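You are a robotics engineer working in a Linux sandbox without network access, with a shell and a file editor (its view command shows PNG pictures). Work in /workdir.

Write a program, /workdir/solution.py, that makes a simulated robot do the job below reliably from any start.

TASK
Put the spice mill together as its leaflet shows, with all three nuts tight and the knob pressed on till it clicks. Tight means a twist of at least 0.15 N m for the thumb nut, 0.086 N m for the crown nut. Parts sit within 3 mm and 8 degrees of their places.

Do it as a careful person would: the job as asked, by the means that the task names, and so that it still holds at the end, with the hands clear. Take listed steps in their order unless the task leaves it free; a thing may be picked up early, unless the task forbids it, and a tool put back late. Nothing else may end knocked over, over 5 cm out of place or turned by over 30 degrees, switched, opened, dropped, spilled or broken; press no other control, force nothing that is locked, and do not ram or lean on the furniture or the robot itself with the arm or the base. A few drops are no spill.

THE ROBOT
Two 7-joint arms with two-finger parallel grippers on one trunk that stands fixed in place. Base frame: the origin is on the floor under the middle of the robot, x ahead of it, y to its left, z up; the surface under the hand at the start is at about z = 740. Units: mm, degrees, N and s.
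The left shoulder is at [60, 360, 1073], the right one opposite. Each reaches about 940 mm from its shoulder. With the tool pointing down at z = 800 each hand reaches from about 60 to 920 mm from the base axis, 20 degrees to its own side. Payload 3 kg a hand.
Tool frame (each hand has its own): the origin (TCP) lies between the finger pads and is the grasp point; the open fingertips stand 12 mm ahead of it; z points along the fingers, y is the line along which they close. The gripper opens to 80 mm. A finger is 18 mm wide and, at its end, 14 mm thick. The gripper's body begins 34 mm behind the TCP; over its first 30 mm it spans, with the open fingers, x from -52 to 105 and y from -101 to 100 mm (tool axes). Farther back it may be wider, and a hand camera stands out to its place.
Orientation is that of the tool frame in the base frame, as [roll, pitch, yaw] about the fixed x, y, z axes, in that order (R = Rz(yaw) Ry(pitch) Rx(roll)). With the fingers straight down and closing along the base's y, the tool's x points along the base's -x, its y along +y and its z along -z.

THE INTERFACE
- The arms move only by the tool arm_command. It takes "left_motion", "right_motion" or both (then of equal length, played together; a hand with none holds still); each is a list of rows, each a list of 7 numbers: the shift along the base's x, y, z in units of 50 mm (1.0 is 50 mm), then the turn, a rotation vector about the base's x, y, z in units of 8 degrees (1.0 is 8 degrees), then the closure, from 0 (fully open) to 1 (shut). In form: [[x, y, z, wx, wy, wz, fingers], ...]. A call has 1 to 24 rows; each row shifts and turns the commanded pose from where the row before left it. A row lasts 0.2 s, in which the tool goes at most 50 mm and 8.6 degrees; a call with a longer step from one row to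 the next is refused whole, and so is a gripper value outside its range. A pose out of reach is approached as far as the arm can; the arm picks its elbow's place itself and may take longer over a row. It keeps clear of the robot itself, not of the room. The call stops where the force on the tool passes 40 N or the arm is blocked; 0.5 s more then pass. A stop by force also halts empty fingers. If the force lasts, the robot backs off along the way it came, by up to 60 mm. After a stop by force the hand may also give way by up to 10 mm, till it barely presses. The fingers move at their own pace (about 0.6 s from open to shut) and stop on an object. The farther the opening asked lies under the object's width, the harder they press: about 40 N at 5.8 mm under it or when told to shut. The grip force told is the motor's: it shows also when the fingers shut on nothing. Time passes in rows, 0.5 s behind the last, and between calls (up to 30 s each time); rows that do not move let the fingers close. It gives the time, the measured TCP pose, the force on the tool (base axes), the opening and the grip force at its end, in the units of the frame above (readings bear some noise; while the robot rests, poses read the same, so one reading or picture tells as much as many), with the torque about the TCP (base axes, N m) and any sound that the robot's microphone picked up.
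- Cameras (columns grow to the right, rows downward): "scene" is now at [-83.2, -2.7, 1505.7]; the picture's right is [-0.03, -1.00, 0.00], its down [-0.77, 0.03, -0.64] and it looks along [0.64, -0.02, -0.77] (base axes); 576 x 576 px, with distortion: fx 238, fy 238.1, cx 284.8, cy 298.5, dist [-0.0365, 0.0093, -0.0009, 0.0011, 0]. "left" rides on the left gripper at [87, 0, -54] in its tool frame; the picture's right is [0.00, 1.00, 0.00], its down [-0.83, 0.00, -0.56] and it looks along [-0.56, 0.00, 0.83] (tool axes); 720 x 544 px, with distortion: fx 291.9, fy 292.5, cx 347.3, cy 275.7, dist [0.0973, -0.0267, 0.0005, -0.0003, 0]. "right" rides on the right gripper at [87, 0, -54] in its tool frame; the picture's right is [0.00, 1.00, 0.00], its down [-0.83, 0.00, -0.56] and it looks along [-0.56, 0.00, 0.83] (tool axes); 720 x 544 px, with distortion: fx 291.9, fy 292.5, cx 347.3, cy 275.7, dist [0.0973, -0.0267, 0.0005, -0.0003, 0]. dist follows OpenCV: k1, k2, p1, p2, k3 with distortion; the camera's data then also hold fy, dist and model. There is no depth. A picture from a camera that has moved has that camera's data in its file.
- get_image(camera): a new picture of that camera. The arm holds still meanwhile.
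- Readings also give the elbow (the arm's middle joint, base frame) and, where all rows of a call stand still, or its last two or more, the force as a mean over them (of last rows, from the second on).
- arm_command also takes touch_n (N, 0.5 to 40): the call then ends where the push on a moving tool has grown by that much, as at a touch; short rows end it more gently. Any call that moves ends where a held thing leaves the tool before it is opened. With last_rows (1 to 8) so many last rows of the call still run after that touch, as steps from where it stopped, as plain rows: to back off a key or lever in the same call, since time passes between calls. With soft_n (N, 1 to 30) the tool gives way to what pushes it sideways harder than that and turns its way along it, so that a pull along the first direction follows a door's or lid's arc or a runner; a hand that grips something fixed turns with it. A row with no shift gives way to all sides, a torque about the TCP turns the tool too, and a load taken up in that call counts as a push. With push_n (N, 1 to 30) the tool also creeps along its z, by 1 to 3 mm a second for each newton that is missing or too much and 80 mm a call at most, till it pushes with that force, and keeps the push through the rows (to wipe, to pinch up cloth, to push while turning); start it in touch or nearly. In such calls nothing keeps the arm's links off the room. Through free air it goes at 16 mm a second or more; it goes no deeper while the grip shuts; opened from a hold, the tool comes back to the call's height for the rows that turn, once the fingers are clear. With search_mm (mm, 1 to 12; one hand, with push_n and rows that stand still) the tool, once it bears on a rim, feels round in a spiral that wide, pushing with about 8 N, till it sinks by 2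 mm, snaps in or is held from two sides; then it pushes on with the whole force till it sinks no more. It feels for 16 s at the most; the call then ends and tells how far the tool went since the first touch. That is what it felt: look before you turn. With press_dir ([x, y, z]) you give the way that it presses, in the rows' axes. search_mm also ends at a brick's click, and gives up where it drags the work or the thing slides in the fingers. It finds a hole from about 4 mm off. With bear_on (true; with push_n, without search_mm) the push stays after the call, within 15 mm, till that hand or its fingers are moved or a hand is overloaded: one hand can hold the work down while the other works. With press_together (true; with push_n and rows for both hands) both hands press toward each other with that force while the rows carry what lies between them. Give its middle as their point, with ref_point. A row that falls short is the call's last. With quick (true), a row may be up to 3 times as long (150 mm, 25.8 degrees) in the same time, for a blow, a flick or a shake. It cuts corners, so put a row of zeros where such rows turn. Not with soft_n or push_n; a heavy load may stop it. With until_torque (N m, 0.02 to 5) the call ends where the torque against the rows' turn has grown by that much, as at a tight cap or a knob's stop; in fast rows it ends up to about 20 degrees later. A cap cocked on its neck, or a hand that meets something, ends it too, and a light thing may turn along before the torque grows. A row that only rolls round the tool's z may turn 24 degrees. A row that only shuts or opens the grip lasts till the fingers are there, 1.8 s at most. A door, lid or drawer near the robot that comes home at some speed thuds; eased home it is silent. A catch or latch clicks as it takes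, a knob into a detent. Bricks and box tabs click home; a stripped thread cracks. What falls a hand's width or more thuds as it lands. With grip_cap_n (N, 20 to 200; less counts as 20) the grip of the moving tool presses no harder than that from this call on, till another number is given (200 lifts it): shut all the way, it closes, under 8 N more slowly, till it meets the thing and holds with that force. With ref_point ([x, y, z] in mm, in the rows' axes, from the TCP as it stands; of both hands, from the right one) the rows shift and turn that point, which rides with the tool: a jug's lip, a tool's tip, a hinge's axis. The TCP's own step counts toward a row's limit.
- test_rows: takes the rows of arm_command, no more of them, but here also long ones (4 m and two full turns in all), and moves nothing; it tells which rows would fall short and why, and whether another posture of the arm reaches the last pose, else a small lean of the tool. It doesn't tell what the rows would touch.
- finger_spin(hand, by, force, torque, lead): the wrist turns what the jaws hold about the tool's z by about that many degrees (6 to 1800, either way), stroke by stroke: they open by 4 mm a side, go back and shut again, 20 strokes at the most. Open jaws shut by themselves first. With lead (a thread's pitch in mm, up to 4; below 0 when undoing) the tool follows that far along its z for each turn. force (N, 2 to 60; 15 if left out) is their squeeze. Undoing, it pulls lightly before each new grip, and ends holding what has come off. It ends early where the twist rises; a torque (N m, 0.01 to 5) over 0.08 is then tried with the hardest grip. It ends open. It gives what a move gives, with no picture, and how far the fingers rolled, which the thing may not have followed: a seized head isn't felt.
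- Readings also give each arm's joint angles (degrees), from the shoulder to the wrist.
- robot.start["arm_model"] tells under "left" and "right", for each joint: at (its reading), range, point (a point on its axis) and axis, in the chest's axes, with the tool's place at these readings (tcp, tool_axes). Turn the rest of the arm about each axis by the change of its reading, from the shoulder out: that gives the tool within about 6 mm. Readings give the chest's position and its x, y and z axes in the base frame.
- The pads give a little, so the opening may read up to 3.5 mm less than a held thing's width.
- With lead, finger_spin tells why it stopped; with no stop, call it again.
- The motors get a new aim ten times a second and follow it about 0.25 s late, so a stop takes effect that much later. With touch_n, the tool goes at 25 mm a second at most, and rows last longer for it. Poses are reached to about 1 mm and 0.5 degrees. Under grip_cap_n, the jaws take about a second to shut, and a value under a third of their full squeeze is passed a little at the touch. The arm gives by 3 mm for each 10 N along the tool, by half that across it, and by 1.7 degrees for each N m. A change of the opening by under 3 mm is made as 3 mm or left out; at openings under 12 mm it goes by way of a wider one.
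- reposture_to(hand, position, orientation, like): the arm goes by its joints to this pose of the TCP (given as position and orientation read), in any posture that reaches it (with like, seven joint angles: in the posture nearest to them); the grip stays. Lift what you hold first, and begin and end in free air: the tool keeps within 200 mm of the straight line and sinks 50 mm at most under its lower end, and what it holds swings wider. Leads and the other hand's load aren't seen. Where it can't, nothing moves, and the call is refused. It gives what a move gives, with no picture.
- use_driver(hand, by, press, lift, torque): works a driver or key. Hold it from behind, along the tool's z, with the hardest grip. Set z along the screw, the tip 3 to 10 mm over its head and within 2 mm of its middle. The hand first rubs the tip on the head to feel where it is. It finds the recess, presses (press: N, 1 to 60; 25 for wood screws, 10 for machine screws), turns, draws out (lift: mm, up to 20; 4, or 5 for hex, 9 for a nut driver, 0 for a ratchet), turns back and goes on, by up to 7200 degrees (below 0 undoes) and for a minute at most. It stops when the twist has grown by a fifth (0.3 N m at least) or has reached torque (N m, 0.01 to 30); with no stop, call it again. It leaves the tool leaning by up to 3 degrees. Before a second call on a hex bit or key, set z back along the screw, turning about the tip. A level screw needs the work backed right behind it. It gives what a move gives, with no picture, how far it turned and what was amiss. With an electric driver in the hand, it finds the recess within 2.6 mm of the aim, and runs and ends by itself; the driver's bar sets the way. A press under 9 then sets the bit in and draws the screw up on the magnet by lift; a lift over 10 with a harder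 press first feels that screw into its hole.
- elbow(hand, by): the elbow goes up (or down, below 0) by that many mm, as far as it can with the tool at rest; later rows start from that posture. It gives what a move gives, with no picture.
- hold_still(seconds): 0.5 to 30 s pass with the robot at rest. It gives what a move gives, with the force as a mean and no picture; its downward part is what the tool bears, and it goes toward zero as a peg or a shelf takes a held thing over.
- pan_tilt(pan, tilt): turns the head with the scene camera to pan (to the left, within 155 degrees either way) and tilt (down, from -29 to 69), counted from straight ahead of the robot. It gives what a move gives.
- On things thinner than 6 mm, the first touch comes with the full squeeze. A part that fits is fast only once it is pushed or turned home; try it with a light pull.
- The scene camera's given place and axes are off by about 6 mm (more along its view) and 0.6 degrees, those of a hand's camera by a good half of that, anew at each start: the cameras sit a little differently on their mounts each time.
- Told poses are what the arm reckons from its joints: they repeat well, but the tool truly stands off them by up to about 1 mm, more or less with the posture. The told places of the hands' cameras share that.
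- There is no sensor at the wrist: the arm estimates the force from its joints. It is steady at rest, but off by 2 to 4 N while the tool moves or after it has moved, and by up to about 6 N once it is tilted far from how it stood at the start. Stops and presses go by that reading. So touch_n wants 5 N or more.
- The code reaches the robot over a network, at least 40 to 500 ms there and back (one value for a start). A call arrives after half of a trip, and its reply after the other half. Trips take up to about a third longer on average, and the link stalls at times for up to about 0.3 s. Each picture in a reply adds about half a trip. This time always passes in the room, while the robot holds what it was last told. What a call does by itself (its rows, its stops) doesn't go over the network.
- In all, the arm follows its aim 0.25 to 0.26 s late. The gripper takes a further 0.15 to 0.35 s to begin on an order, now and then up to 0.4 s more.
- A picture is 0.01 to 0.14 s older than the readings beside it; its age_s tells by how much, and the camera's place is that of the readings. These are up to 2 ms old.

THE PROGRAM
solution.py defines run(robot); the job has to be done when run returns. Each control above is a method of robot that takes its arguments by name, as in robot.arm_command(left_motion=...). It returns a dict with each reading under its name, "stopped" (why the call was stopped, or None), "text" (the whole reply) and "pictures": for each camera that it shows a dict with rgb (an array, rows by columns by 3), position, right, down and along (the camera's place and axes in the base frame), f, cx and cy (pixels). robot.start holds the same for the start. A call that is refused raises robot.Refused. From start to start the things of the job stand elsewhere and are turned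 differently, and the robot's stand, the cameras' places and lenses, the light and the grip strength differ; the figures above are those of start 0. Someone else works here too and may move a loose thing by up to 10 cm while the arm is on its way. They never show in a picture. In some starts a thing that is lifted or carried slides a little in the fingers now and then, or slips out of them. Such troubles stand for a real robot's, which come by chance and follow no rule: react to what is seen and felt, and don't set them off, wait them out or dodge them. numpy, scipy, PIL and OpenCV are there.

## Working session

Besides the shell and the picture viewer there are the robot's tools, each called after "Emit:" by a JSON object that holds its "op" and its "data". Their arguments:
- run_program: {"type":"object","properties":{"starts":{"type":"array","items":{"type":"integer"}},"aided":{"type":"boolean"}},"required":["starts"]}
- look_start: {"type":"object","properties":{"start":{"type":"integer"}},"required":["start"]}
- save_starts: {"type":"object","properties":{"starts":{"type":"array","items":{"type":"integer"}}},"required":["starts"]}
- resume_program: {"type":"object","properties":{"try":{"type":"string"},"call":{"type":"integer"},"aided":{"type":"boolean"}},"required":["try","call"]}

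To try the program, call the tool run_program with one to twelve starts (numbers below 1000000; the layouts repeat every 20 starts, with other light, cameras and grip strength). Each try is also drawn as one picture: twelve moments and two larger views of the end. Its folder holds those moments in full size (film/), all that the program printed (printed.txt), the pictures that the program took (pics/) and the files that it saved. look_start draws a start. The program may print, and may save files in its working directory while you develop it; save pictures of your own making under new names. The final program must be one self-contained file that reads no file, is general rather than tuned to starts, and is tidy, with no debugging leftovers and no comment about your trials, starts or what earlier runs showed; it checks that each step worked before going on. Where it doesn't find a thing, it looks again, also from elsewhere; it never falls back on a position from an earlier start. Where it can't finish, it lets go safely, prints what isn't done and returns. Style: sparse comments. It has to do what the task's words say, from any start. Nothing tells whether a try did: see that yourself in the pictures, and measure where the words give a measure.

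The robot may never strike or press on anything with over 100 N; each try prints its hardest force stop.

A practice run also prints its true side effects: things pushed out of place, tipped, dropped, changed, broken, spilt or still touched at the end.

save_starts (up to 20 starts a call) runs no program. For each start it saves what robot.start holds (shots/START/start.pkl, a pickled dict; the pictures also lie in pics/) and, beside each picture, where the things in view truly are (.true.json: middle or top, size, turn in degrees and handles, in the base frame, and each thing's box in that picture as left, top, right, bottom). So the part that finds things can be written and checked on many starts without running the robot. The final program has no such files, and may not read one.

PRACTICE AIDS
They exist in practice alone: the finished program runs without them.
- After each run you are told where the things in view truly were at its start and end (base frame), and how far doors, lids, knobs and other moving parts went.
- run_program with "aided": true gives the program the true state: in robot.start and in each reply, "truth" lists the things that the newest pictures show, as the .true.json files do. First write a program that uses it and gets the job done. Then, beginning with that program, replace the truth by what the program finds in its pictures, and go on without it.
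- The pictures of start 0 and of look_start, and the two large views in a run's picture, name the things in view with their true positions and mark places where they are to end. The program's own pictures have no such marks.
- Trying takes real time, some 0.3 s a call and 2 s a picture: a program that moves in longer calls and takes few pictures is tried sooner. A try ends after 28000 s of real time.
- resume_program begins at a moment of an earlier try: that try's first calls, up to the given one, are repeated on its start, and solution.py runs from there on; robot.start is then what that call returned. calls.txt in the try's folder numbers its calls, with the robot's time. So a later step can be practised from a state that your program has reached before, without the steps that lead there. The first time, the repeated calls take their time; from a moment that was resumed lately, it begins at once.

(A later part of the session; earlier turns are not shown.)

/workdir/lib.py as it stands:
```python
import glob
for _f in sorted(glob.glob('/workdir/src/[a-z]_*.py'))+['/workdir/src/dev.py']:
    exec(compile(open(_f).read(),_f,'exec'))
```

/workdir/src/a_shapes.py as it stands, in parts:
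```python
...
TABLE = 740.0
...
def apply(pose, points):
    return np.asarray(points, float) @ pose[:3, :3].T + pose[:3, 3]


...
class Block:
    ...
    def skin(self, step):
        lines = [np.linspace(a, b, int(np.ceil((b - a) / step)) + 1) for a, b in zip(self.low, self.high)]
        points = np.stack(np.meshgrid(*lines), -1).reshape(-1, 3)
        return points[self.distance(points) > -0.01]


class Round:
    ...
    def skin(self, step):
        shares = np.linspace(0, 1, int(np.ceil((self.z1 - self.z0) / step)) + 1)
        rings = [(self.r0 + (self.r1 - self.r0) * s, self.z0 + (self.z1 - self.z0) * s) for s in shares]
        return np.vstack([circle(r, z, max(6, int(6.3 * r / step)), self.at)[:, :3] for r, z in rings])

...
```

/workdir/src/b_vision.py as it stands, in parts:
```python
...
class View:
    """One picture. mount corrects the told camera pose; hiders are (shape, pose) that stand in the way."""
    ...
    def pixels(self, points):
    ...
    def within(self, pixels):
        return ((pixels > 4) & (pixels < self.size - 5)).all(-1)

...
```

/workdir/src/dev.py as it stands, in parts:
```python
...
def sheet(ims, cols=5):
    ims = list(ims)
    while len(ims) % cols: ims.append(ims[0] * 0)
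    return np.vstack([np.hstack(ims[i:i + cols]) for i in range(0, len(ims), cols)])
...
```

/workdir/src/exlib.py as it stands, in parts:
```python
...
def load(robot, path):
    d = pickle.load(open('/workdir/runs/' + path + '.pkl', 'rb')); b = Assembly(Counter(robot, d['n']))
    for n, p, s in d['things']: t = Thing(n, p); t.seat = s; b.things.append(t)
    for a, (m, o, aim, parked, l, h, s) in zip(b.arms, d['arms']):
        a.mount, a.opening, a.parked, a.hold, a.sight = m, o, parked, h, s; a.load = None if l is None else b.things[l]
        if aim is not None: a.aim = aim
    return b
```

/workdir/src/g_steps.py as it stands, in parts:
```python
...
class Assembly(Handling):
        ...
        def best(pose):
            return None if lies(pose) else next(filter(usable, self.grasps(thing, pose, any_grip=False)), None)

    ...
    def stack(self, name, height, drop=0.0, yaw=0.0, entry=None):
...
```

Emit:
{"op": "run_program", "data": {"starts": [20,21,22,24,26,27,28,29,30,31,32,33], "aided": true}}

```text
start 20: the program ran to its end; ended at 52 s after 34 calls; force stops 0; side effects: none; picture: runs/025_start20/film.png
truly, at the start (base frame, mm): spice mill box middle [638.0, -8.0, 788.0], turned -90.0 degrees; mill drawer middle [476.0, -247.0, 760.0], turned -96.0 degrees; mill spindle middle [582.0, 190.0, 798.0], turned -79.0 degrees; cone burr middle [710.0, 114.0, 750.0], turned 2.0 degrees; ring burr middle [377.0, 164.0, 748.0], turned -123.0 degrees; brass spacer middle [505.0, 93.0, 750.0], turned 91.0 degrees; mill hopper middle [685.0, 255.0, 761.0], turned -135.0 degrees; nylon washer middle [459.0, 117.0, 742.0], turned -116.0 degrees; copper collar middle [467.0, -22.0, 744.0], turned -160.0 degrees; mill crank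 middle [672.0, -189.0, 750.0], turned -15.0 degrees; thumb nut middle [746.0, -381.0, 747.0], turned 179.0 degrees; thumb nut middle [354.0, -259.0, 747.0], turned -119.0 degrees; crown nut middle [757.0, -162.0, 749.0], turned -36.0 degrees; crank knob middle [390.0, 29.0, 753.0], turned -136.0 degrees; spindle block middle [582.0, 190.0, 751.0], turned -79.0 degrees
truly, at the end (base frame, mm): spice mill box middle [638.0, -8.0, 788.0], turned -90.0 degrees; mill drawer middle [476.0, -247.0, 760.0], turned -96.0 degrees; mill spindle middle [582.0, 190.0, 798.0], turned -79.0 degrees; cone burr middle [710.0, 114.0, 750.0], turned 2.0 degrees; ring burr middle [377.0, 164.0, 748.0], turned -123.0 degrees; brass spacer middle [505.0, 93.0, 750.0], turned 91.0 degrees; mill hopper middle [685.0, 255.0, 761.0], turned -135.0 degrees; nylon washer middle [459.0, 117.0, 742.0], turned -116.0 degrees; copper collar middle [467.0, -22.0, 744.0], turned -160.0 degrees; mill crank middle [672.0, -189.0, 750.0], turned -15.0 degrees; thumb nut middle [746.0, -381.0, 747.0], turned 179.0 degrees; thumb nut middle [354.0, -259.0, 747.0], turned -119.0 degrees; crown nut middle [757.0, -162.0, 749.0], turned -36.0 degrees; crank knob middle [390.0, 29.0, 753.0], turned -136.0 degrees; spindle block middle [582.0, 190.0, 751.0], turned -79.0 degrees; spice mill leaflet middle [910.0, 44.0, 873.0], turned -88.0 degrees
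52.0

start 21: the program ran to its end; ended at 49 s after 34 calls; force stops 0; side effects: none; picture: runs/025_start21/film.png
truly, at the start (base frame, mm): spice mill box middle [659.0, 31.0, 788.0], turned -90.0 degrees; mill drawer middle [722.0, -292.0, 760.0], turned 179.0 degrees; mill spindle middle [516.0, 177.0, 798.0], turned -80.0 degrees; cone burr middle [418.0, 260.0, 750.0], turned -86.0 degrees; ring burr middle [688.0, 185.0, 748.0], turned -155.0 degrees; brass spacer middle [472.0, -27.0, 750.0], turned -97.0 degrees; mill hopper middle [698.0, 337.0, 761.0], turned -98.0 degrees; nylon washer middle [744.0, -98.0, 742.0], turned 147.0 degrees; copper collar middle [427.0, -102.0, 744.0], turned -162.0 degrees; mill crank middle [559.0, -123.0, 750.0], turned -176.0 degrees; thumb nut middle [538.0, -68.0, 747.0], turned 145.0 degrees; thumb nut middle [686.0, -113.0, 747.0], turned 161.0 degrees; crown nut middle [643.0, -163.0, 749.0], turned 8.0 degrees; crank knob middle [623.0, -283.0, 753.0], turned 119.0 degrees; spindle block middle [516.0, 177.0, 751.0], turned -80.0 degrees; orange dot key middle [620.0, -415.0, 749.0], turned -90.0 degrees
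truly, at the end (base frame, mm): spice mill box middle [659.0, 31.0, 788.0], turned -90.0 degrees; mill drawer middle [722.0, -292.0, 760.0], turned 179.0 degrees; mill spindle middle [516.0, 177.0, 798.0], turned -80.0 degrees; cone burr middle [418.0, 260.0, 750.0], turned -86.0 degrees; ring burr middle [688.0, 185.0, 748.0], turned -155.0 degrees; brass spacer middle [472.0, -27.0, 750.0], turned -97.0 degrees; mill hopper middle [698.0, 337.0, 761.0], turned -98.0 degrees; nylon washer middle [744.0, -98.0, 742.0], turned 147.0 degrees; copper collar middle [427.0, -102.0, 744.0], turned -162.0 degrees; mill crank middle [559.0, -123.0, 750.0], turned -176.0 degrees; thumb nut middle [538.0, -68.0, 747.0], turned 145.0 degrees; thumb nut middle [686.0, -113.0, 747.0], turned 161.0 degrees; crown nut middle [643.0, -163.0, 749.0], turned 8.0 degrees; crank knob middle [623.0, -283.0, 753.0], turned 119.0 degrees; spindle block middle [516.0, 177.0, 751.0], turned -80.0 degrees; spice mill leaflet middle [909.0, 40.0, 873.0], turned -90.0 degrees
49.3

start 22: the program ran to its end; ended at 58 s after 34 calls; force stops 0; side effects: none; picture: runs/025_start22/film.png
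truly, at the start (base frame, mm): spice mill box middle [770.0, 104.0, 788.0], turned -97.0 degrees; mill drawer middle [460.0, -149.0, 760.0], turned 164.0 degrees; mill spindle middle [715.0, 251.0, 798.0], turned -100.0 degrees; cone burr middle [546.0, 205.0, 750.0], turned -93.0 degrees; ring burr middle [589.0, 407.0, 748.0], turned 66.0 degrees; brass spacer middle [533.0, 145.0, 750.0], turned -163.0 degrees; mill hopper middle [803.0, 402.0, 761.0], turned 18.0 degrees; nylon washer middle [710.0, -272.0, 742.0], turned -56.0 degrees; copper collar middle [626.0, 312.0, 744.0], turned -88.0 degrees; mill crank middle [615.0, 107.0, 750.0], turned 29.0 degrees; thumb nut middle [831.0, -58.0, 747.0], turned 19.0 degrees; thumb nut middle [933.0, -273.0, 747.0], turned 104.0 degrees; crown nut middle [746.0, -107.0, 749.0], turned -177.0 degrees; crank knob middle [539.0, -4.0, 753.0], turned 141.0 degrees; spindle block middle [715.0, 251.0, 751.0], turned -100.0 degrees
truly, at the end (base frame, mm): spice mill box middle [770.0, 104.0, 788.0], turned -97.0 degrees; mill drawer middle [460.0, -149.0, 760.0], turned 164.0 degrees; mill spindle middle [715.0, 251.0, 798.0], turned -100.0 degrees; cone burr middle [546.0, 205.0, 750.0], turned -93.0 degrees; ring burr middle [589.0, 407.0, 748.0], turned 66.0 degrees; brass spacer middle [533.0, 145.0, 750.0], turned -163.0 degrees; mill hopper middle [803.0, 402.0, 761.0], turned 18.0 degrees; nylon washer middle [710.0, -272.0, 742.0], turned -56.0 degrees; copper collar middle [626.0, 312.0, 744.0], turned -88.0 degrees; mill crank middle [615.0, 107.0, 750.0], turned 29.0 degrees; thumb nut middle [831.0, -58.0, 747.0], turned 19.0 degrees; thumb nut middle [933.0, -273.0, 747.0], turned 104.0 degrees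; crown nut middle [746.0, -107.0, 749.0], turned -177.0 degrees; crank knob middle [539.0, -4.0, 753.0], turned 141.0 degrees; spindle block middle [715.0, 251.0, 751.0], turned -100.0 degrees; spice mill leaflet middle [1013.0, 46.0, 873.0], turned -90.0 degrees
57.0

start 24: the program ran to its end; ended at 49 s after 34 calls; force stops 0; side effects: none; picture: runs/025_start24/film.png
truly, at the start (base frame, mm): spice mill box middle [605.0, -40.0, 788.0], turned -3.0 degrees; mill drawer middle [538.0, -225.0, 760.0], turned -114.0 degrees; mill spindle middle [753.0, 69.0, 798.0], turned -92.0 degrees; cone burr middle [535.0, 139.0, 750.0], turned 101.0 degrees; ring burr middle [457.0, 53.0, 748.0], turned -31.0 degrees; brass spacer middle [440.0, 233.0, 750.0], turned -26.0 degrees; mill hopper middle [685.0, 205.0, 761.0], turned -135.0 degrees; nylon washer middle [415.0, -312.0, 742.0], turned 54.0 degrees; copper collar middle [416.0, -176.0, 744.0], turned 126.0 degrees; mill crank middle [676.0, -221.0, 750.0], turned -15.0 degrees; thumb nut middle [654.0, -295.0, 747.0], turned 168.0 degrees; thumb nut middle [655.0, -410.0, 747.0], turned 120.0 degrees; crown nut middle [782.0, -221.0, 749.0], turned -57.0 degrees; crank knob middle [752.0, -311.0, 753.0], turned -74.0 degrees; spindle block middle [753.0, 69.0, 751.0], turned -92.0 degrees; orange dot key middle [620.0, -515.0, 749.0], turned -90.0 degrees
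truly, at the end (base frame, mm): spice mill box middle [605.0, -40.0, 788.0], turned -3.0 degrees; mill drawer middle [538.0, -225.0, 760.0], turned -114.0 degrees; mill spindle middle [753.0, 69.0, 798.0], turned -92.0 degrees; cone burr middle [535.0, 139.0, 750.0], turned 101.0 degrees; ring burr middle [457.0, 53.0, 748.0], turned -31.0 degrees; brass spacer middle [440.0, 233.0, 750.0], turned -26.0 degrees; mill hopper middle [685.0, 205.0, 761.0], turned -135.0 degrees; nylon washer middle [415.0, -312.0, 742.0], turned 54.0 degrees; copper collar middle [416.0, -176.0, 744.0], turned 126.0 degrees; mill crank middle [676.0, -221.0, 750.0], turned -15.0 degrees; thumb nut middle [654.0, -295.0, 747.0], turned 168.0 degrees; thumb nut middle [655.0, -410.0, 747.0], turned 120.0 degrees; crown nut middle [782.0, -221.0, 749.0], turned -57.0 degrees; crank knob middle [752.0, -311.0, 753.0], turned -74.0 degrees; spindle block middle [753.0, 69.0, 751.0], turned -92.0 degrees; spice mill leaflet middle [916.0, -40.0, 873.0], turned -89.0 degrees
48.9

start 26: the program ran to its end; ended at 47 s after 34 calls; force stops 0; side effects: none; picture: runs/025_start26/film.png
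truly, at the start (base frame, mm): spice mill box middle [660.0, -10.0, 788.0], turned -90.0 degrees; mill drawer middle [603.0, -161.0, 760.0], turned 80.0 degrees; mill spindle middle [562.0, 128.0, 798.0], turned -79.0 degrees; cone burr middle [522.0, -43.0, 750.0], turned -34.0 degrees; ring burr middle [464.0, 255.0, 748.0], turned 35.0 degrees; brass spacer middle [445.0, 17.0, 750.0], turned 50.0 degrees; mill hopper middle [651.0, 300.0, 761.0], turned -156.0 degrees; nylon washer middle [464.0, 188.0, 742.0], turned 117.0 degrees; copper collar middle [423.0, -41.0, 744.0], turned 162.0 degrees; mill crank middle [745.0, -198.0, 750.0], turned -177.0 degrees; thumb nut middle [443.0, -253.0, 747.0], turned -130.0 degrees; thumb nut middle [479.0, -127.0, 747.0], turned -107.0 degrees; crown nut middle [516.0, -396.0, 749.0], turned -170.0 degrees; crank knob middle [757.0, -142.0, 753.0], turned -133.0 degrees; spindle block middle [562.0, 128.0, 751.0], turned -79.0 degrees; orange dot key middle [620.0, -465.0, 749.0], turned -90.0 degrees
truly, at the end (base frame, mm): spice mill box middle [660.0, -10.0, 788.0], turned -90.0 degrees; mill drawer middle [603.0, -161.0, 760.0], turned 80.0 degrees; mill spindle middle [562.0, 128.0, 798.0], turned -79.0 degrees; cone burr middle [522.0, -43.0, 750.0], turned -34.0 degrees; ring burr middle [464.0, 255.0, 748.0], turned 35.0 degrees; brass spacer middle [445.0, 17.0, 750.0], turned 50.0 degrees; mill hopper middle [651.0, 300.0, 761.0], turned -156.0 degrees; nylon washer middle [464.0, 188.0, 742.0], turned 117.0 degrees; copper collar middle [423.0, -41.0, 744.0], turned 162.0 degrees; mill crank middle [745.0, -198.0, 750.0], turned -177.0 degrees; thumb nut middle [443.0, -253.0, 747.0], turned -130.0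 degrees; thumb nut middle [479.0, -127.0, 747.0], turned -107.0 degrees; crown nut middle [516.0, -396.0, 749.0], turned -170.0 degrees; crank knob middle [757.0, -142.0, 753.0], turned -133.0 degrees; spindle block middle [562.0, 128.0, 751.0], turned -79.0 degrees; spice mill leaflet middle [909.0, -10.0, 873.0], turned -90.0 degrees
46.7

start 27: the program ran to its end; ended at 52 s after 34 calls; force stops 0; side effects: none; picture: runs/025_start27/film.png
truly, at the start (base frame, mm): spice mill box middle [688.0, -5.0, 788.0], turned -177.0 degrees; mill drawer middle [472.0, -122.0, 760.0], turned 31.0 degrees; mill spindle middle [746.0, 183.0, 798.0], turned -109.0 degrees; cone burr middle [452.0, 9.0, 750.0], turned 62.0 degrees; ring burr middle [535.0, 319.0, 748.0], turned -100.0 degrees; brass spacer middle [424.0, 105.0, 750.0], turned 73.0 degrees; mill hopper middle [685.0, 305.0, 761.0], turned -135.0 degrees; nylon washer middle [545.0, 211.0, 742.0], turned 50.0 degrees; copper collar middle [362.0, 150.0, 744.0], turned 158.0 degrees; mill crank middle [647.0, -169.0, 750.0], turned -80.0 degrees; thumb nut middle [487.0, 77.0, 747.0], turned -81.0 degrees; thumb nut middle [624.0, -358.0, 747.0], turned 67.0 degrees; crown nut middle [720.0, -182.0, 749.0], turned -179.0 degrees; crank knob middle [575.0, -230.0, 753.0], turned 154.0 degrees; spindle block middle [746.0, 183.0, 751.0], turned -109.0 degrees; orange dot key middle [620.0, -415.0, 749.0], turned -90.0 degrees
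truly, at the end (base frame, mm): spice mill box middle [688.0, -5.0, 788.0], turned -177.0 degrees; mill drawer middle [472.0, -122.0, 760.0], turned 31.0 degrees; mill spindle middle [746.0, 183.0, 798.0], turned -109.0 degrees; cone burr middle [452.0, 9.0, 750.0], turned 62.0 degrees; ring burr middle [535.0, 319.0, 748.0], turned -100.0 degrees; brass spacer middle [424.0, 105.0, 750.0], turned 73.0 degrees; mill hopper middle [685.0, 305.0, 761.0], turned -135.0 degrees; nylon washer middle [545.0, 211.0, 742.0], turned 50.0 degrees; copper collar middle [362.0, 150.0, 744.0], turned 158.0 degrees; mill crank middle [647.0, -169.0, 750.0], turned -80.0 degrees; thumb nut middle [487.0, 77.0, 747.0], turned -81.0 degrees; thumb nut middle [624.0, -358.0, 747.0], turned 67.0 degrees; crown nut middle [720.0, -182.0, 749.0], turned -179.0 degrees; crank knob middle [575.0, -230.0, 753.0], turned 154.0 degrees; spice mill leaflet middle [907.0, 85.0, 873.0], turned -90.0 degrees; spindle block middle [746.0, 183.0, 751.0], turned -109.0 degrees
51.5

start 28: the program ran to its end; ended at 49 s after 34 calls; force stops 0; side effects: none; picture: runs/025_start28/film.png
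truly, at the start (base frame, mm): spice mill box middle [697.0, 17.0, 788.0], turned -92.0 degrees; mill drawer middle [418.0, -92.0, 760.0], turned -93.0 degrees; mill spindle middle [692.0, 217.0, 798.0], turned -63.0 degrees; cone burr middle [425.0, 174.0, 750.0], turned -168.0 degrees; ring burr middle [523.0, -24.0, 748.0], turned -90.0 degrees; brass spacer middle [593.0, -127.0, 750.0], turned -128.0 degrees; mill hopper middle [683.0, 313.0, 761.0], turned -137.0 degrees; nylon washer middle [537.0, 344.0, 742.0], turned 104.0 degrees; copper collar middle [546.0, -248.0, 744.0], turned -118.0 degrees; mill crank middle [714.0, -121.0, 750.0], turned 35.0 degrees; thumb nut middle [863.0, -250.0, 747.0], turned -71.0 degrees; thumb nut middle [651.0, -234.0, 747.0], turned -178.0 degrees; crown nut middle [629.0, -189.0, 749.0], turned -70.0 degrees; crank knob middle [498.0, 84.0, 753.0], turned 73.0 degrees; orange dot key middle [620.0, -415.0, 749.0], turned -90.0 degrees; sharp key middle [645.0, -462.0, 754.0], turned -90.0 degrees
truly, at the end (base frame, mm): spice mill box middle [697.0, 17.0, 788.0], turned -92.0 degrees; mill drawer middle [418.0, -92.0, 760.0], turned -93.0 degrees; mill spindle middle [692.0, 217.0, 798.0], turned -63.0 degrees; cone burr middle [425.0, 174.0, 750.0], turned -168.0 degrees; ring burr middle [523.0, -24.0, 748.0], turned -90.0 degrees; brass spacer middle [593.0, -127.0, 750.0], turned -128.0 degrees; mill hopper middle [683.0, 313.0, 761.0], turned -137.0 degrees; copper collar middle [546.0, -248.0, 744.0], turned -118.0 degrees; mill crank middle [714.0, -121.0, 750.0], turned 35.0 degrees; thumb nut middle [863.0, -250.0, 747.0], turned -71.0 degrees; thumb nut middle [651.0, -234.0, 747.0], turned -178.0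 degrees; crown nut middle [629.0, -189.0, 749.0], turned -70.0 degrees; crank knob middle [498.0, 84.0, 753.0], turned 73.0 degrees; spice mill leaflet middle [909.0, 40.0, 873.0], turned -90.0 degrees; spindle block middle [692.0, 217.0, 751.0], turned -63.0 degrees
48.4

start 29: the program ran to its end; ended at 49 s after 34 calls; force stops 0; side effects: none; picture: runs/025_start29/film.png
truly, at the start (base frame, mm): spice mill box middle [710.0, 40.0, 788.0], turned -90.0 degrees; mill drawer middle [807.0, -292.0, 760.0], turned -73.0 degrees; mill spindle middle [748.0, 215.0, 798.0], turned -102.0 degrees; cone burr middle [531.0, 192.0, 750.0], turned -89.0 degrees; ring burr middle [556.0, 75.0, 748.0], turned -173.0 degrees; brass spacer middle [561.0, 272.0, 750.0], turned 136.0 degrees; mill hopper middle [740.0, 306.0, 761.0], turned -133.0 degrees; nylon washer middle [576.0, -53.0, 742.0], turned -126.0 degrees; copper collar middle [633.0, -126.0, 744.0], turned 32.0 degrees; mill crank middle [645.0, -334.0, 750.0], turned -72.0 degrees; thumb nut middle [525.0, -153.0, 747.0], turned 99.0 degrees; thumb nut middle [757.0, -89.0, 747.0], turned -20.0 degrees; crown nut middle [463.0, -13.0, 749.0], turned -79.0 degrees; crank knob middle [516.0, -228.0, 753.0], turned -115.0 degrees
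truly, at the end (base frame, mm): spice mill box middle [710.0, 40.0, 788.0], turned -90.0 degrees; mill drawer middle [807.0, -292.0, 760.0], turned -73.0 degrees; mill spindle middle [748.0, 215.0, 798.0], turned -102.0 degrees; cone burr middle [531.0, 192.0, 750.0], turned -89.0 degrees; ring burr middle [556.0, 75.0, 748.0], turned -173.0 degrees; mill hopper middle [740.0, 306.0, 761.0], turned -133.0 degrees; nylon washer middle [576.0, -53.0, 742.0], turned -126.0 degrees; copper collar middle [633.0, -126.0, 744.0], turned 32.0 degrees; mill crank middle [645.0, -334.0, 750.0], turned -72.0 degrees; thumb nut middle [525.0, -153.0, 747.0], turned 99.0 degrees; thumb nut middle [757.0, -89.0, 747.0], turned -20.0 degrees; crown nut middle [463.0, -13.0, 749.0], turned -79.0 degrees; crank knob middle [516.0, -228.0, 753.0], turned -115.0 degrees; spindle block middle [748.0, 215.0, 751.0], turned -102.0 degrees; spice mill leaflet middle [963.0, 90.0, 873.0], turned -89.0 degrees
48.8

start 30: the program ran to its end; ended at 58 s after 34 calls; force stops 0; side effects: none; picture: runs/025_start30/film.png
truly, at the start (base frame, mm): spice mill box middle [597.0, 36.0, 788.0], turned 179.0 degrees; mill drawer middle [567.0, -219.0, 760.0], turned -149.0 degrees; mill spindle middle [741.0, 195.0, 798.0], turned -77.0 degrees; cone burr middle [446.0, 150.0, 750.0], turned 64.0 degrees; ring burr middle [436.0, 310.0, 748.0], turned 82.0 degrees; brass spacer middle [545.0, 372.0, 750.0], turned -157.0 degrees; mill hopper middle [685.0, 305.0, 761.0], turned -135.0 degrees; nylon washer middle [727.0, -43.0, 742.0], turned -80.0 degrees; copper collar middle [504.0, 247.0, 744.0], turned 142.0 degrees; mill crank middle [392.0, 52.0, 750.0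], turned 103.0 degrees; thumb nut middle [374.0, -191.0, 747.0], turned -161.0 degrees; thumb nut middle [387.0, -91.0, 747.0], turned -153.0 degrees; crown nut middle [347.0, -242.0, 749.0], turned 154.0 degrees; crank knob middle [634.0, -361.0, 753.0], turned 145.0 degrees; orange dot key middle [620.0, -415.0, 749.0], turned -90.0 degrees
truly, at the end (base frame, mm): spice mill box middle [597.0, 36.0, 788.0], turned 179.0 degrees; mill drawer middle [567.0, -219.0, 760.0], turned -149.0 degrees; mill spindle middle [741.0, 195.0, 798.0], turned -77.0 degrees; cone burr middle [446.0, 150.0, 750.0], turned 64.0 degrees; ring burr middle [436.0, 310.0, 748.0], turned 82.0 degrees; brass spacer middle [545.0, 372.0, 750.0], turned -157.0 degrees; mill hopper middle [685.0, 305.0, 761.0], turned -135.0 degrees; nylon washer middle [727.0, -43.0, 742.0], turned -80.0 degrees; copper collar middle [504.0, 247.0, 744.0], turned 142.0 degrees; mill crank middle [392.0, 52.0, 750.0], turned 103.0 degrees; thumb nut middle [374.0, -191.0, 747.0], turned -161.0 degrees; thumb nut middle [387.0, -91.0, 747.0], turned -153.0 degrees; crown nut middle [347.0, -242.0, 749.0], turned 154.0 degrees; crank knob middle [634.0, -361.0, 753.0], turned 145.0 degrees; spindle block middle [741.0, 195.0, 751.0], turned -77.0 degrees; spice mill leaflet middle [915.0, 134.0, 873.0], turned -90.0 degrees
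57.0

start 31: the program ran to its end; ended at 64 s after 34 calls; force stops 0; side effects: none; picture: runs/025_start31/film.png
truly, at the start (base frame, mm): spice mill box middle [702.0, 35.0, 788.0], turned -177.0 degrees; mill drawer middle [501.0, -38.0, 760.0], turned -178.0 degrees; mill spindle middle [729.0, 197.0, 798.0], turned -56.0 degrees; cone burr middle [502.0, 263.0, 750.0], turned -153.0 degrees; ring burr middle [370.0, 91.0, 748.0], turned -3.0 degrees; brass spacer middle [460.0, -170.0, 750.0], turned 5.0 degrees; mill hopper middle [685.0, 314.0, 761.0], turned -136.0 degrees; nylon washer middle [564.0, -41.0, 742.0], turned 93.0 degrees; copper collar middle [460.0, 162.0, 744.0], turned 77.0 degrees; mill crank middle [681.0, -244.0, 750.0], turned 70.0 degrees; thumb nut middle [536.0, 114.0, 747.0], turned -158.0 degrees; thumb nut middle [456.0, -253.0, 747.0], turned 66.0 degrees; crown nut middle [658.0, -143.0, 749.0], turned 159.0 degrees; crank knob middle [762.0, -98.0, 753.0], turned -20.0 degrees; orange dot key middle [620.0, -415.0, 749.0], turned -90.0 degrees; spindle block middle [729.0, 197.0, 751.0], turned -56.0 degrees
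truly, at the end (base frame, mm): spice mill box middle [702.0, 35.0, 788.0], turned -177.0 degrees; mill drawer middle [501.0, -38.0, 760.0], turned -178.0 degrees; mill spindle middle [729.0, 197.0, 798.0], turned -56.0 degrees; cone burr middle [502.0, 263.0, 750.0], turned -153.0 degrees; ring burr middle [370.0, 91.0, 748.0], turned -3.0 degrees; brass spacer middle [460.0, -170.0, 750.0], turned 5.0 degrees; mill hopper middle [685.0, 314.0, 761.0], turned -136.0 degrees; nylon washer middle [564.0, -41.0, 742.0], turned 93.0 degrees; copper collar middle [460.0, 162.0, 744.0], turned 77.0 degrees; mill crank middle [681.0, -244.0, 750.0], turned 70.0 degrees; thumb nut middle [536.0, 114.0, 747.0], turned -158.0 degrees; thumb nut middle [456.0, -253.0, 747.0], turned 66.0 degrees; crown nut middle [658.0, -143.0, 749.0], turned 159.0 degrees; crank knob middle [762.0, -98.0, 753.0], turned -20.0 degrees; spindle block middle [729.0, 197.0, 751.0], turned -56.0 degrees; spice mill leaflet middle [915.0, -48.0, 873.0], turned -91.0 degrees
62.9

start 32: the program ran to its end; ended at 53 s after 34 calls; force stops 0; side effects: none; picture: runs/025_start32/film.png
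truly, at the start (base frame, mm): spice mill box middle [638.0, -108.0, 788.0], turned 89.0 degrees; mill drawer middle [473.0, 43.0, 760.0], turned 90.0 degrees; mill spindle middle [624.0, 114.0, 798.0], turned -87.0 degrees; cone burr middle [451.0, -200.0, 750.0], turned -64.0 degrees; ring burr middle [461.0, 160.0, 748.0], turned -129.0 degrees; brass spacer middle [592.0, 8.0, 750.0], turned 58.0 degrees; mill hopper middle [685.0, 205.0, 761.0], turned -135.0 degrees; nylon washer middle [536.0, 167.0, 742.0], turned -137.0 degrees; copper collar middle [559.0, -417.0, 744.0], turned -32.0 degrees; mill crank middle [683.0, -315.0, 750.0], turned -105.0 degrees; thumb nut middle [384.0, -40.0, 747.0], turned 108.0 degrees; thumb nut middle [586.0, -263.0, 747.0], turned -26.0 degrees; crown nut middle [623.0, -341.0, 749.0], turned -49.0 degrees; crank knob middle [780.0, -390.0, 753.0], turned -126.0 degrees; spindle block middle [624.0, 114.0, 751.0], turned -87.0 degrees; orange dot key middle [620.0, -515.0, 749.0], turned -90.0 degrees
truly, at the end (base frame, mm): spice mill box middle [638.0, -108.0, 788.0], turned 89.0 degrees; mill drawer middle [473.0, 43.0, 760.0], turned 90.0 degrees; mill spindle middle [624.0, 114.0, 798.0], turned -87.0 degrees; cone burr middle [451.0, -200.0, 750.0], turned -64.0 degrees; ring burr middle [461.0, 160.0, 748.0], turned -129.0 degrees; brass spacer middle [592.0, 8.0, 750.0], turned 58.0 degrees; mill hopper middle [685.0, 205.0, 761.0], turned -135.0 degrees; nylon washer middle [536.0, 167.0, 742.0], turned -137.0 degrees; copper collar middle [559.0, -417.0, 744.0], turned -32.0 degrees; mill crank middle [683.0, -315.0, 750.0], turned -105.0 degrees; thumb nut middle [384.0, -40.0, 747.0], turned 108.0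 degrees; thumb nut middle [586.0, -263.0, 747.0], turned -26.0 degrees; crown nut middle [623.0, -341.0, 749.0], turned -49.0 degrees; crank knob middle [780.0, -390.0, 753.0], turned -126.0 degrees; spindle block middle [624.0, 114.0, 751.0], turned -87.0 degrees; spice mill leaflet middle [909.0, -60.0, 873.0], turned -90.0 degrees
52.6

start 33: the program ran to its end; ended at 59 s after 34 calls; force stops 0; side effects: none; picture: runs/025_start33/film.png
truly, at the start (base frame, mm): spice mill box middle [748.0, 107.0, 788.0], turned -96.0 degrees; mill drawer middle [555.0, -39.0, 760.0], turned -68.0 degrees; mill spindle middle [749.0, 254.0, 798.0], turned -107.0 degrees; cone burr middle [583.0, 194.0, 750.0], turned 56.0 degrees; ring burr middle [449.0, 298.0, 748.0], turned 136.0 degrees; brass spacer middle [826.0, -95.0, 750.0], turned -109.0 degrees; mill hopper middle [741.0, 416.0, 761.0], turned -141.0 degrees; nylon washer middle [551.0, 259.0, 742.0], turned -38.0 degrees; copper collar middle [774.0, -75.0, 744.0], turned -27.0 degrees; mill crank middle [511.0, 75.0, 750.0], turned -49.0 degrees; thumb nut middle [830.0, -217.0, 747.0], turned 98.0 degrees; thumb nut middle [656.0, 238.0, 747.0], turned 2.0 degrees; crown nut middle [652.0, -273.0, 749.0], turned 179.0 degrees; crank knob middle [509.0, -289.0, 753.0], turned 99.0 degrees; spindle block middle [749.0, 254.0, 751.0], turned -107.0 degrees; orange dot key middle [670.0, -365.0, 749.0], turned -90.0 degrees
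truly, at the end (base frame, mm): spice mill box middle [748.0, 107.0, 788.0], turned -96.0 degrees; mill drawer middle [555.0, -39.0, 760.0], turned -68.0 degrees; mill spindle middle [749.0, 254.0, 798.0], turned -107.0 degrees; cone burr middle [583.0, 194.0, 750.0], turned 56.0 degrees; ring burr middle [449.0, 298.0, 748.0], turned 136.0 degrees; brass spacer middle [826.0, -95.0, 750.0], turned -109.0 degrees; mill hopper middle [741.0, 416.0, 761.0], turned -141.0 degrees; nylon washer middle [551.0, 259.0, 742.0], turned -38.0 degrees; copper collar middle [774.0, -75.0, 744.0], turned -27.0 degrees; mill crank middle [511.0, 75.0, 750.0], turned -49.0 degrees; thumb nut middle [830.0, -217.0, 747.0], turned 98.0 degrees; thumb nut middle [656.0, 238.0, 747.0], turned 2.0 degrees; crown nut middle [652.0, -273.0, 749.0], turned 179.0 degrees; crank knob middle [509.0, -289.0, 753.0], turned 99.0 degrees; spindle block middle [749.0, 254.0, 751.0], turned -107.0 degrees; spice mill leaflet middle [959.0, 90.0, 873.0], turned -90.0 degrees
58.0
```

```bash
cd /workdir; ls runs/*/survey.pkl
```

```text
runs/024_start23/survey.pkl
runs/024_start25/survey.pkl
runs/025_start20/survey.pkl
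runs/025_start21/survey.pkl
runs/025_start22/survey.pkl
runs/025_start24/survey.pkl
runs/025_start26/survey.pkl
runs/025_start27/survey.pkl
runs/025_start28/survey.pkl
runs/025_start29/survey.pkl
runs/025_start30/survey.pkl
runs/025_start31/survey.pkl
runs/025_start32/survey.pkl
runs/025_start33/survey.pkl
```

```bash
cd /workdir && cat > sv.py <<'EOF'
from lib import *
import glob
def data(s):
    d = pickle.load(open(sorted(glob.glob(f'runs/*_start{s}/survey.pkl'))[-1], 'rb'))
    seen = {}
    for t in d['truth']: seen[(t['name'], tuple(t.get('centre', t.get('top', []))))] = t
    d['truth'] = list(seen.values()); return d
def ortho(v, z=0, step=1.5):
    xs = np.arange(1050, 230, -step); ys = np.arange(600, -600, -step)
    g = np.stack([*np.meshgrid(xs, ys, indexing='ij'), np.full((len(xs), len(ys)), TABLE + z)], -1)
    px = v.pixels(g); return cv2.remap(v.picture['rgb'], px.astype(np.float32), None, cv2.INTER_LINEAR)
if __name__ == '__main__':
    d = data(24); ims = []
    for side, p, tool in d['survey']: ims.append(p['rgb'][::-1, ::-1, ::-1])
    cv2.imwrite('pics/sv.png', sheet(ims[:2] + ims[4:6], 2))
EOF
python3 sv.py
```

```text
(no output)
```

View /workdir/pics/sv.png

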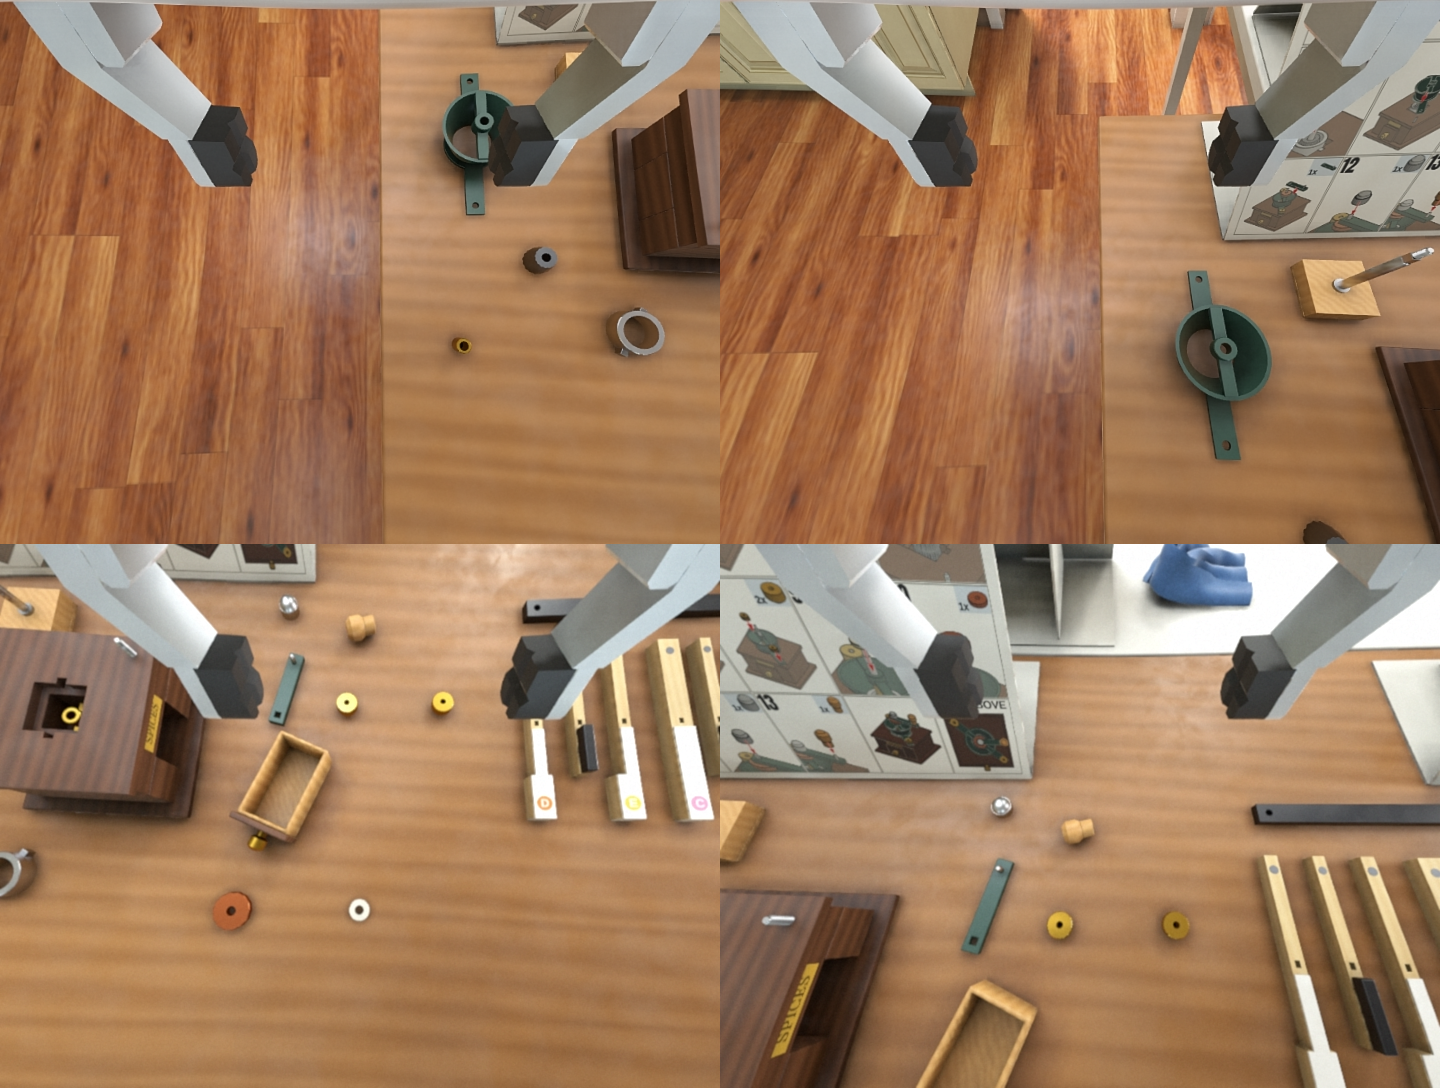

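```bash
cd /workdir && cat > sv2.py <<'EOF'
from sv import *
STEP=2.0
xs=np.arange(260,1060,STEP); ys=np.arange(-600,600,STEP)
G=np.stack([*np.meshgrid(xs,ys,indexing='ij'),np.full((len(xs),len(ys)),TABLE)],-1)
def handmask(v):
    m=np.zeros(v.size[::-1],np.uint8); shape,tool=v.hand[0]
    for s in shape.solids[:6]:
        cv2.fillConvexPoly(m,cv2.convexHull(v.pixels(apply(tool,s.skin(30))).astype(np.int32)),1)
    return cv2.dilate(m,np.ones((25,25)))
ims=[]
for s in (22,24,27,30,32,33):
    d=data(s); best=np.full(G.shape[:2],9.); mos=np.zeros(G.shape); cnt=np.zeros(G.shape[:2])
    for side,p,tool in d['survey']:
        v=View(p,tool=tool); px=v.pixels(G); m=handmask(v)
        ok=v.within(px)&(cv2.remap(m,px.astype(np.float32),None,cv2.INTER_NEAREST)==0)&(px[...,1]<525)
        c=cv2.remap(v.image,px.astype(np.float32),None,cv2.INTER_LINEAR)
        core=ok&(abs(G[...,0]-550)<200)&(abs(G[...,1])<280); ref=np.median(c[core],0); c=c-ref
        a=(c[...,0]-c[...,2]); b=c[...,1]-(c[...,0]+c[...,2])/2; l=c.mean(-1)
        dev=np.sqrt((a/.25)**2+(b/.05)**2+(l/.35)**2); dev=cv2.dilate(dev,np.ones((2,2))); dev[~ok]=9
        upd=dev<best; best[upd]=dev[upd]; mos[upd]=c[upd]; cnt+=ok
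    im=np.clip(np.exp(mos+np.log([175,135,95]))-25,0,255).astype(np.uint8)[::-1,::-1,::-1]
    ims+= [im, cv2.applyColorMap(np.clip(best*100,0,255).astype(np.uint8),cv2.COLORMAP_JET)[::-1,::-1]]
cv2.imwrite('pics/sv.png',sheet([ims[i] for i in (0,2,4,1,3,5,6,8,10,7,9,11)],3))
EOF
python3 sv2.py
```

```text
(no output)
```

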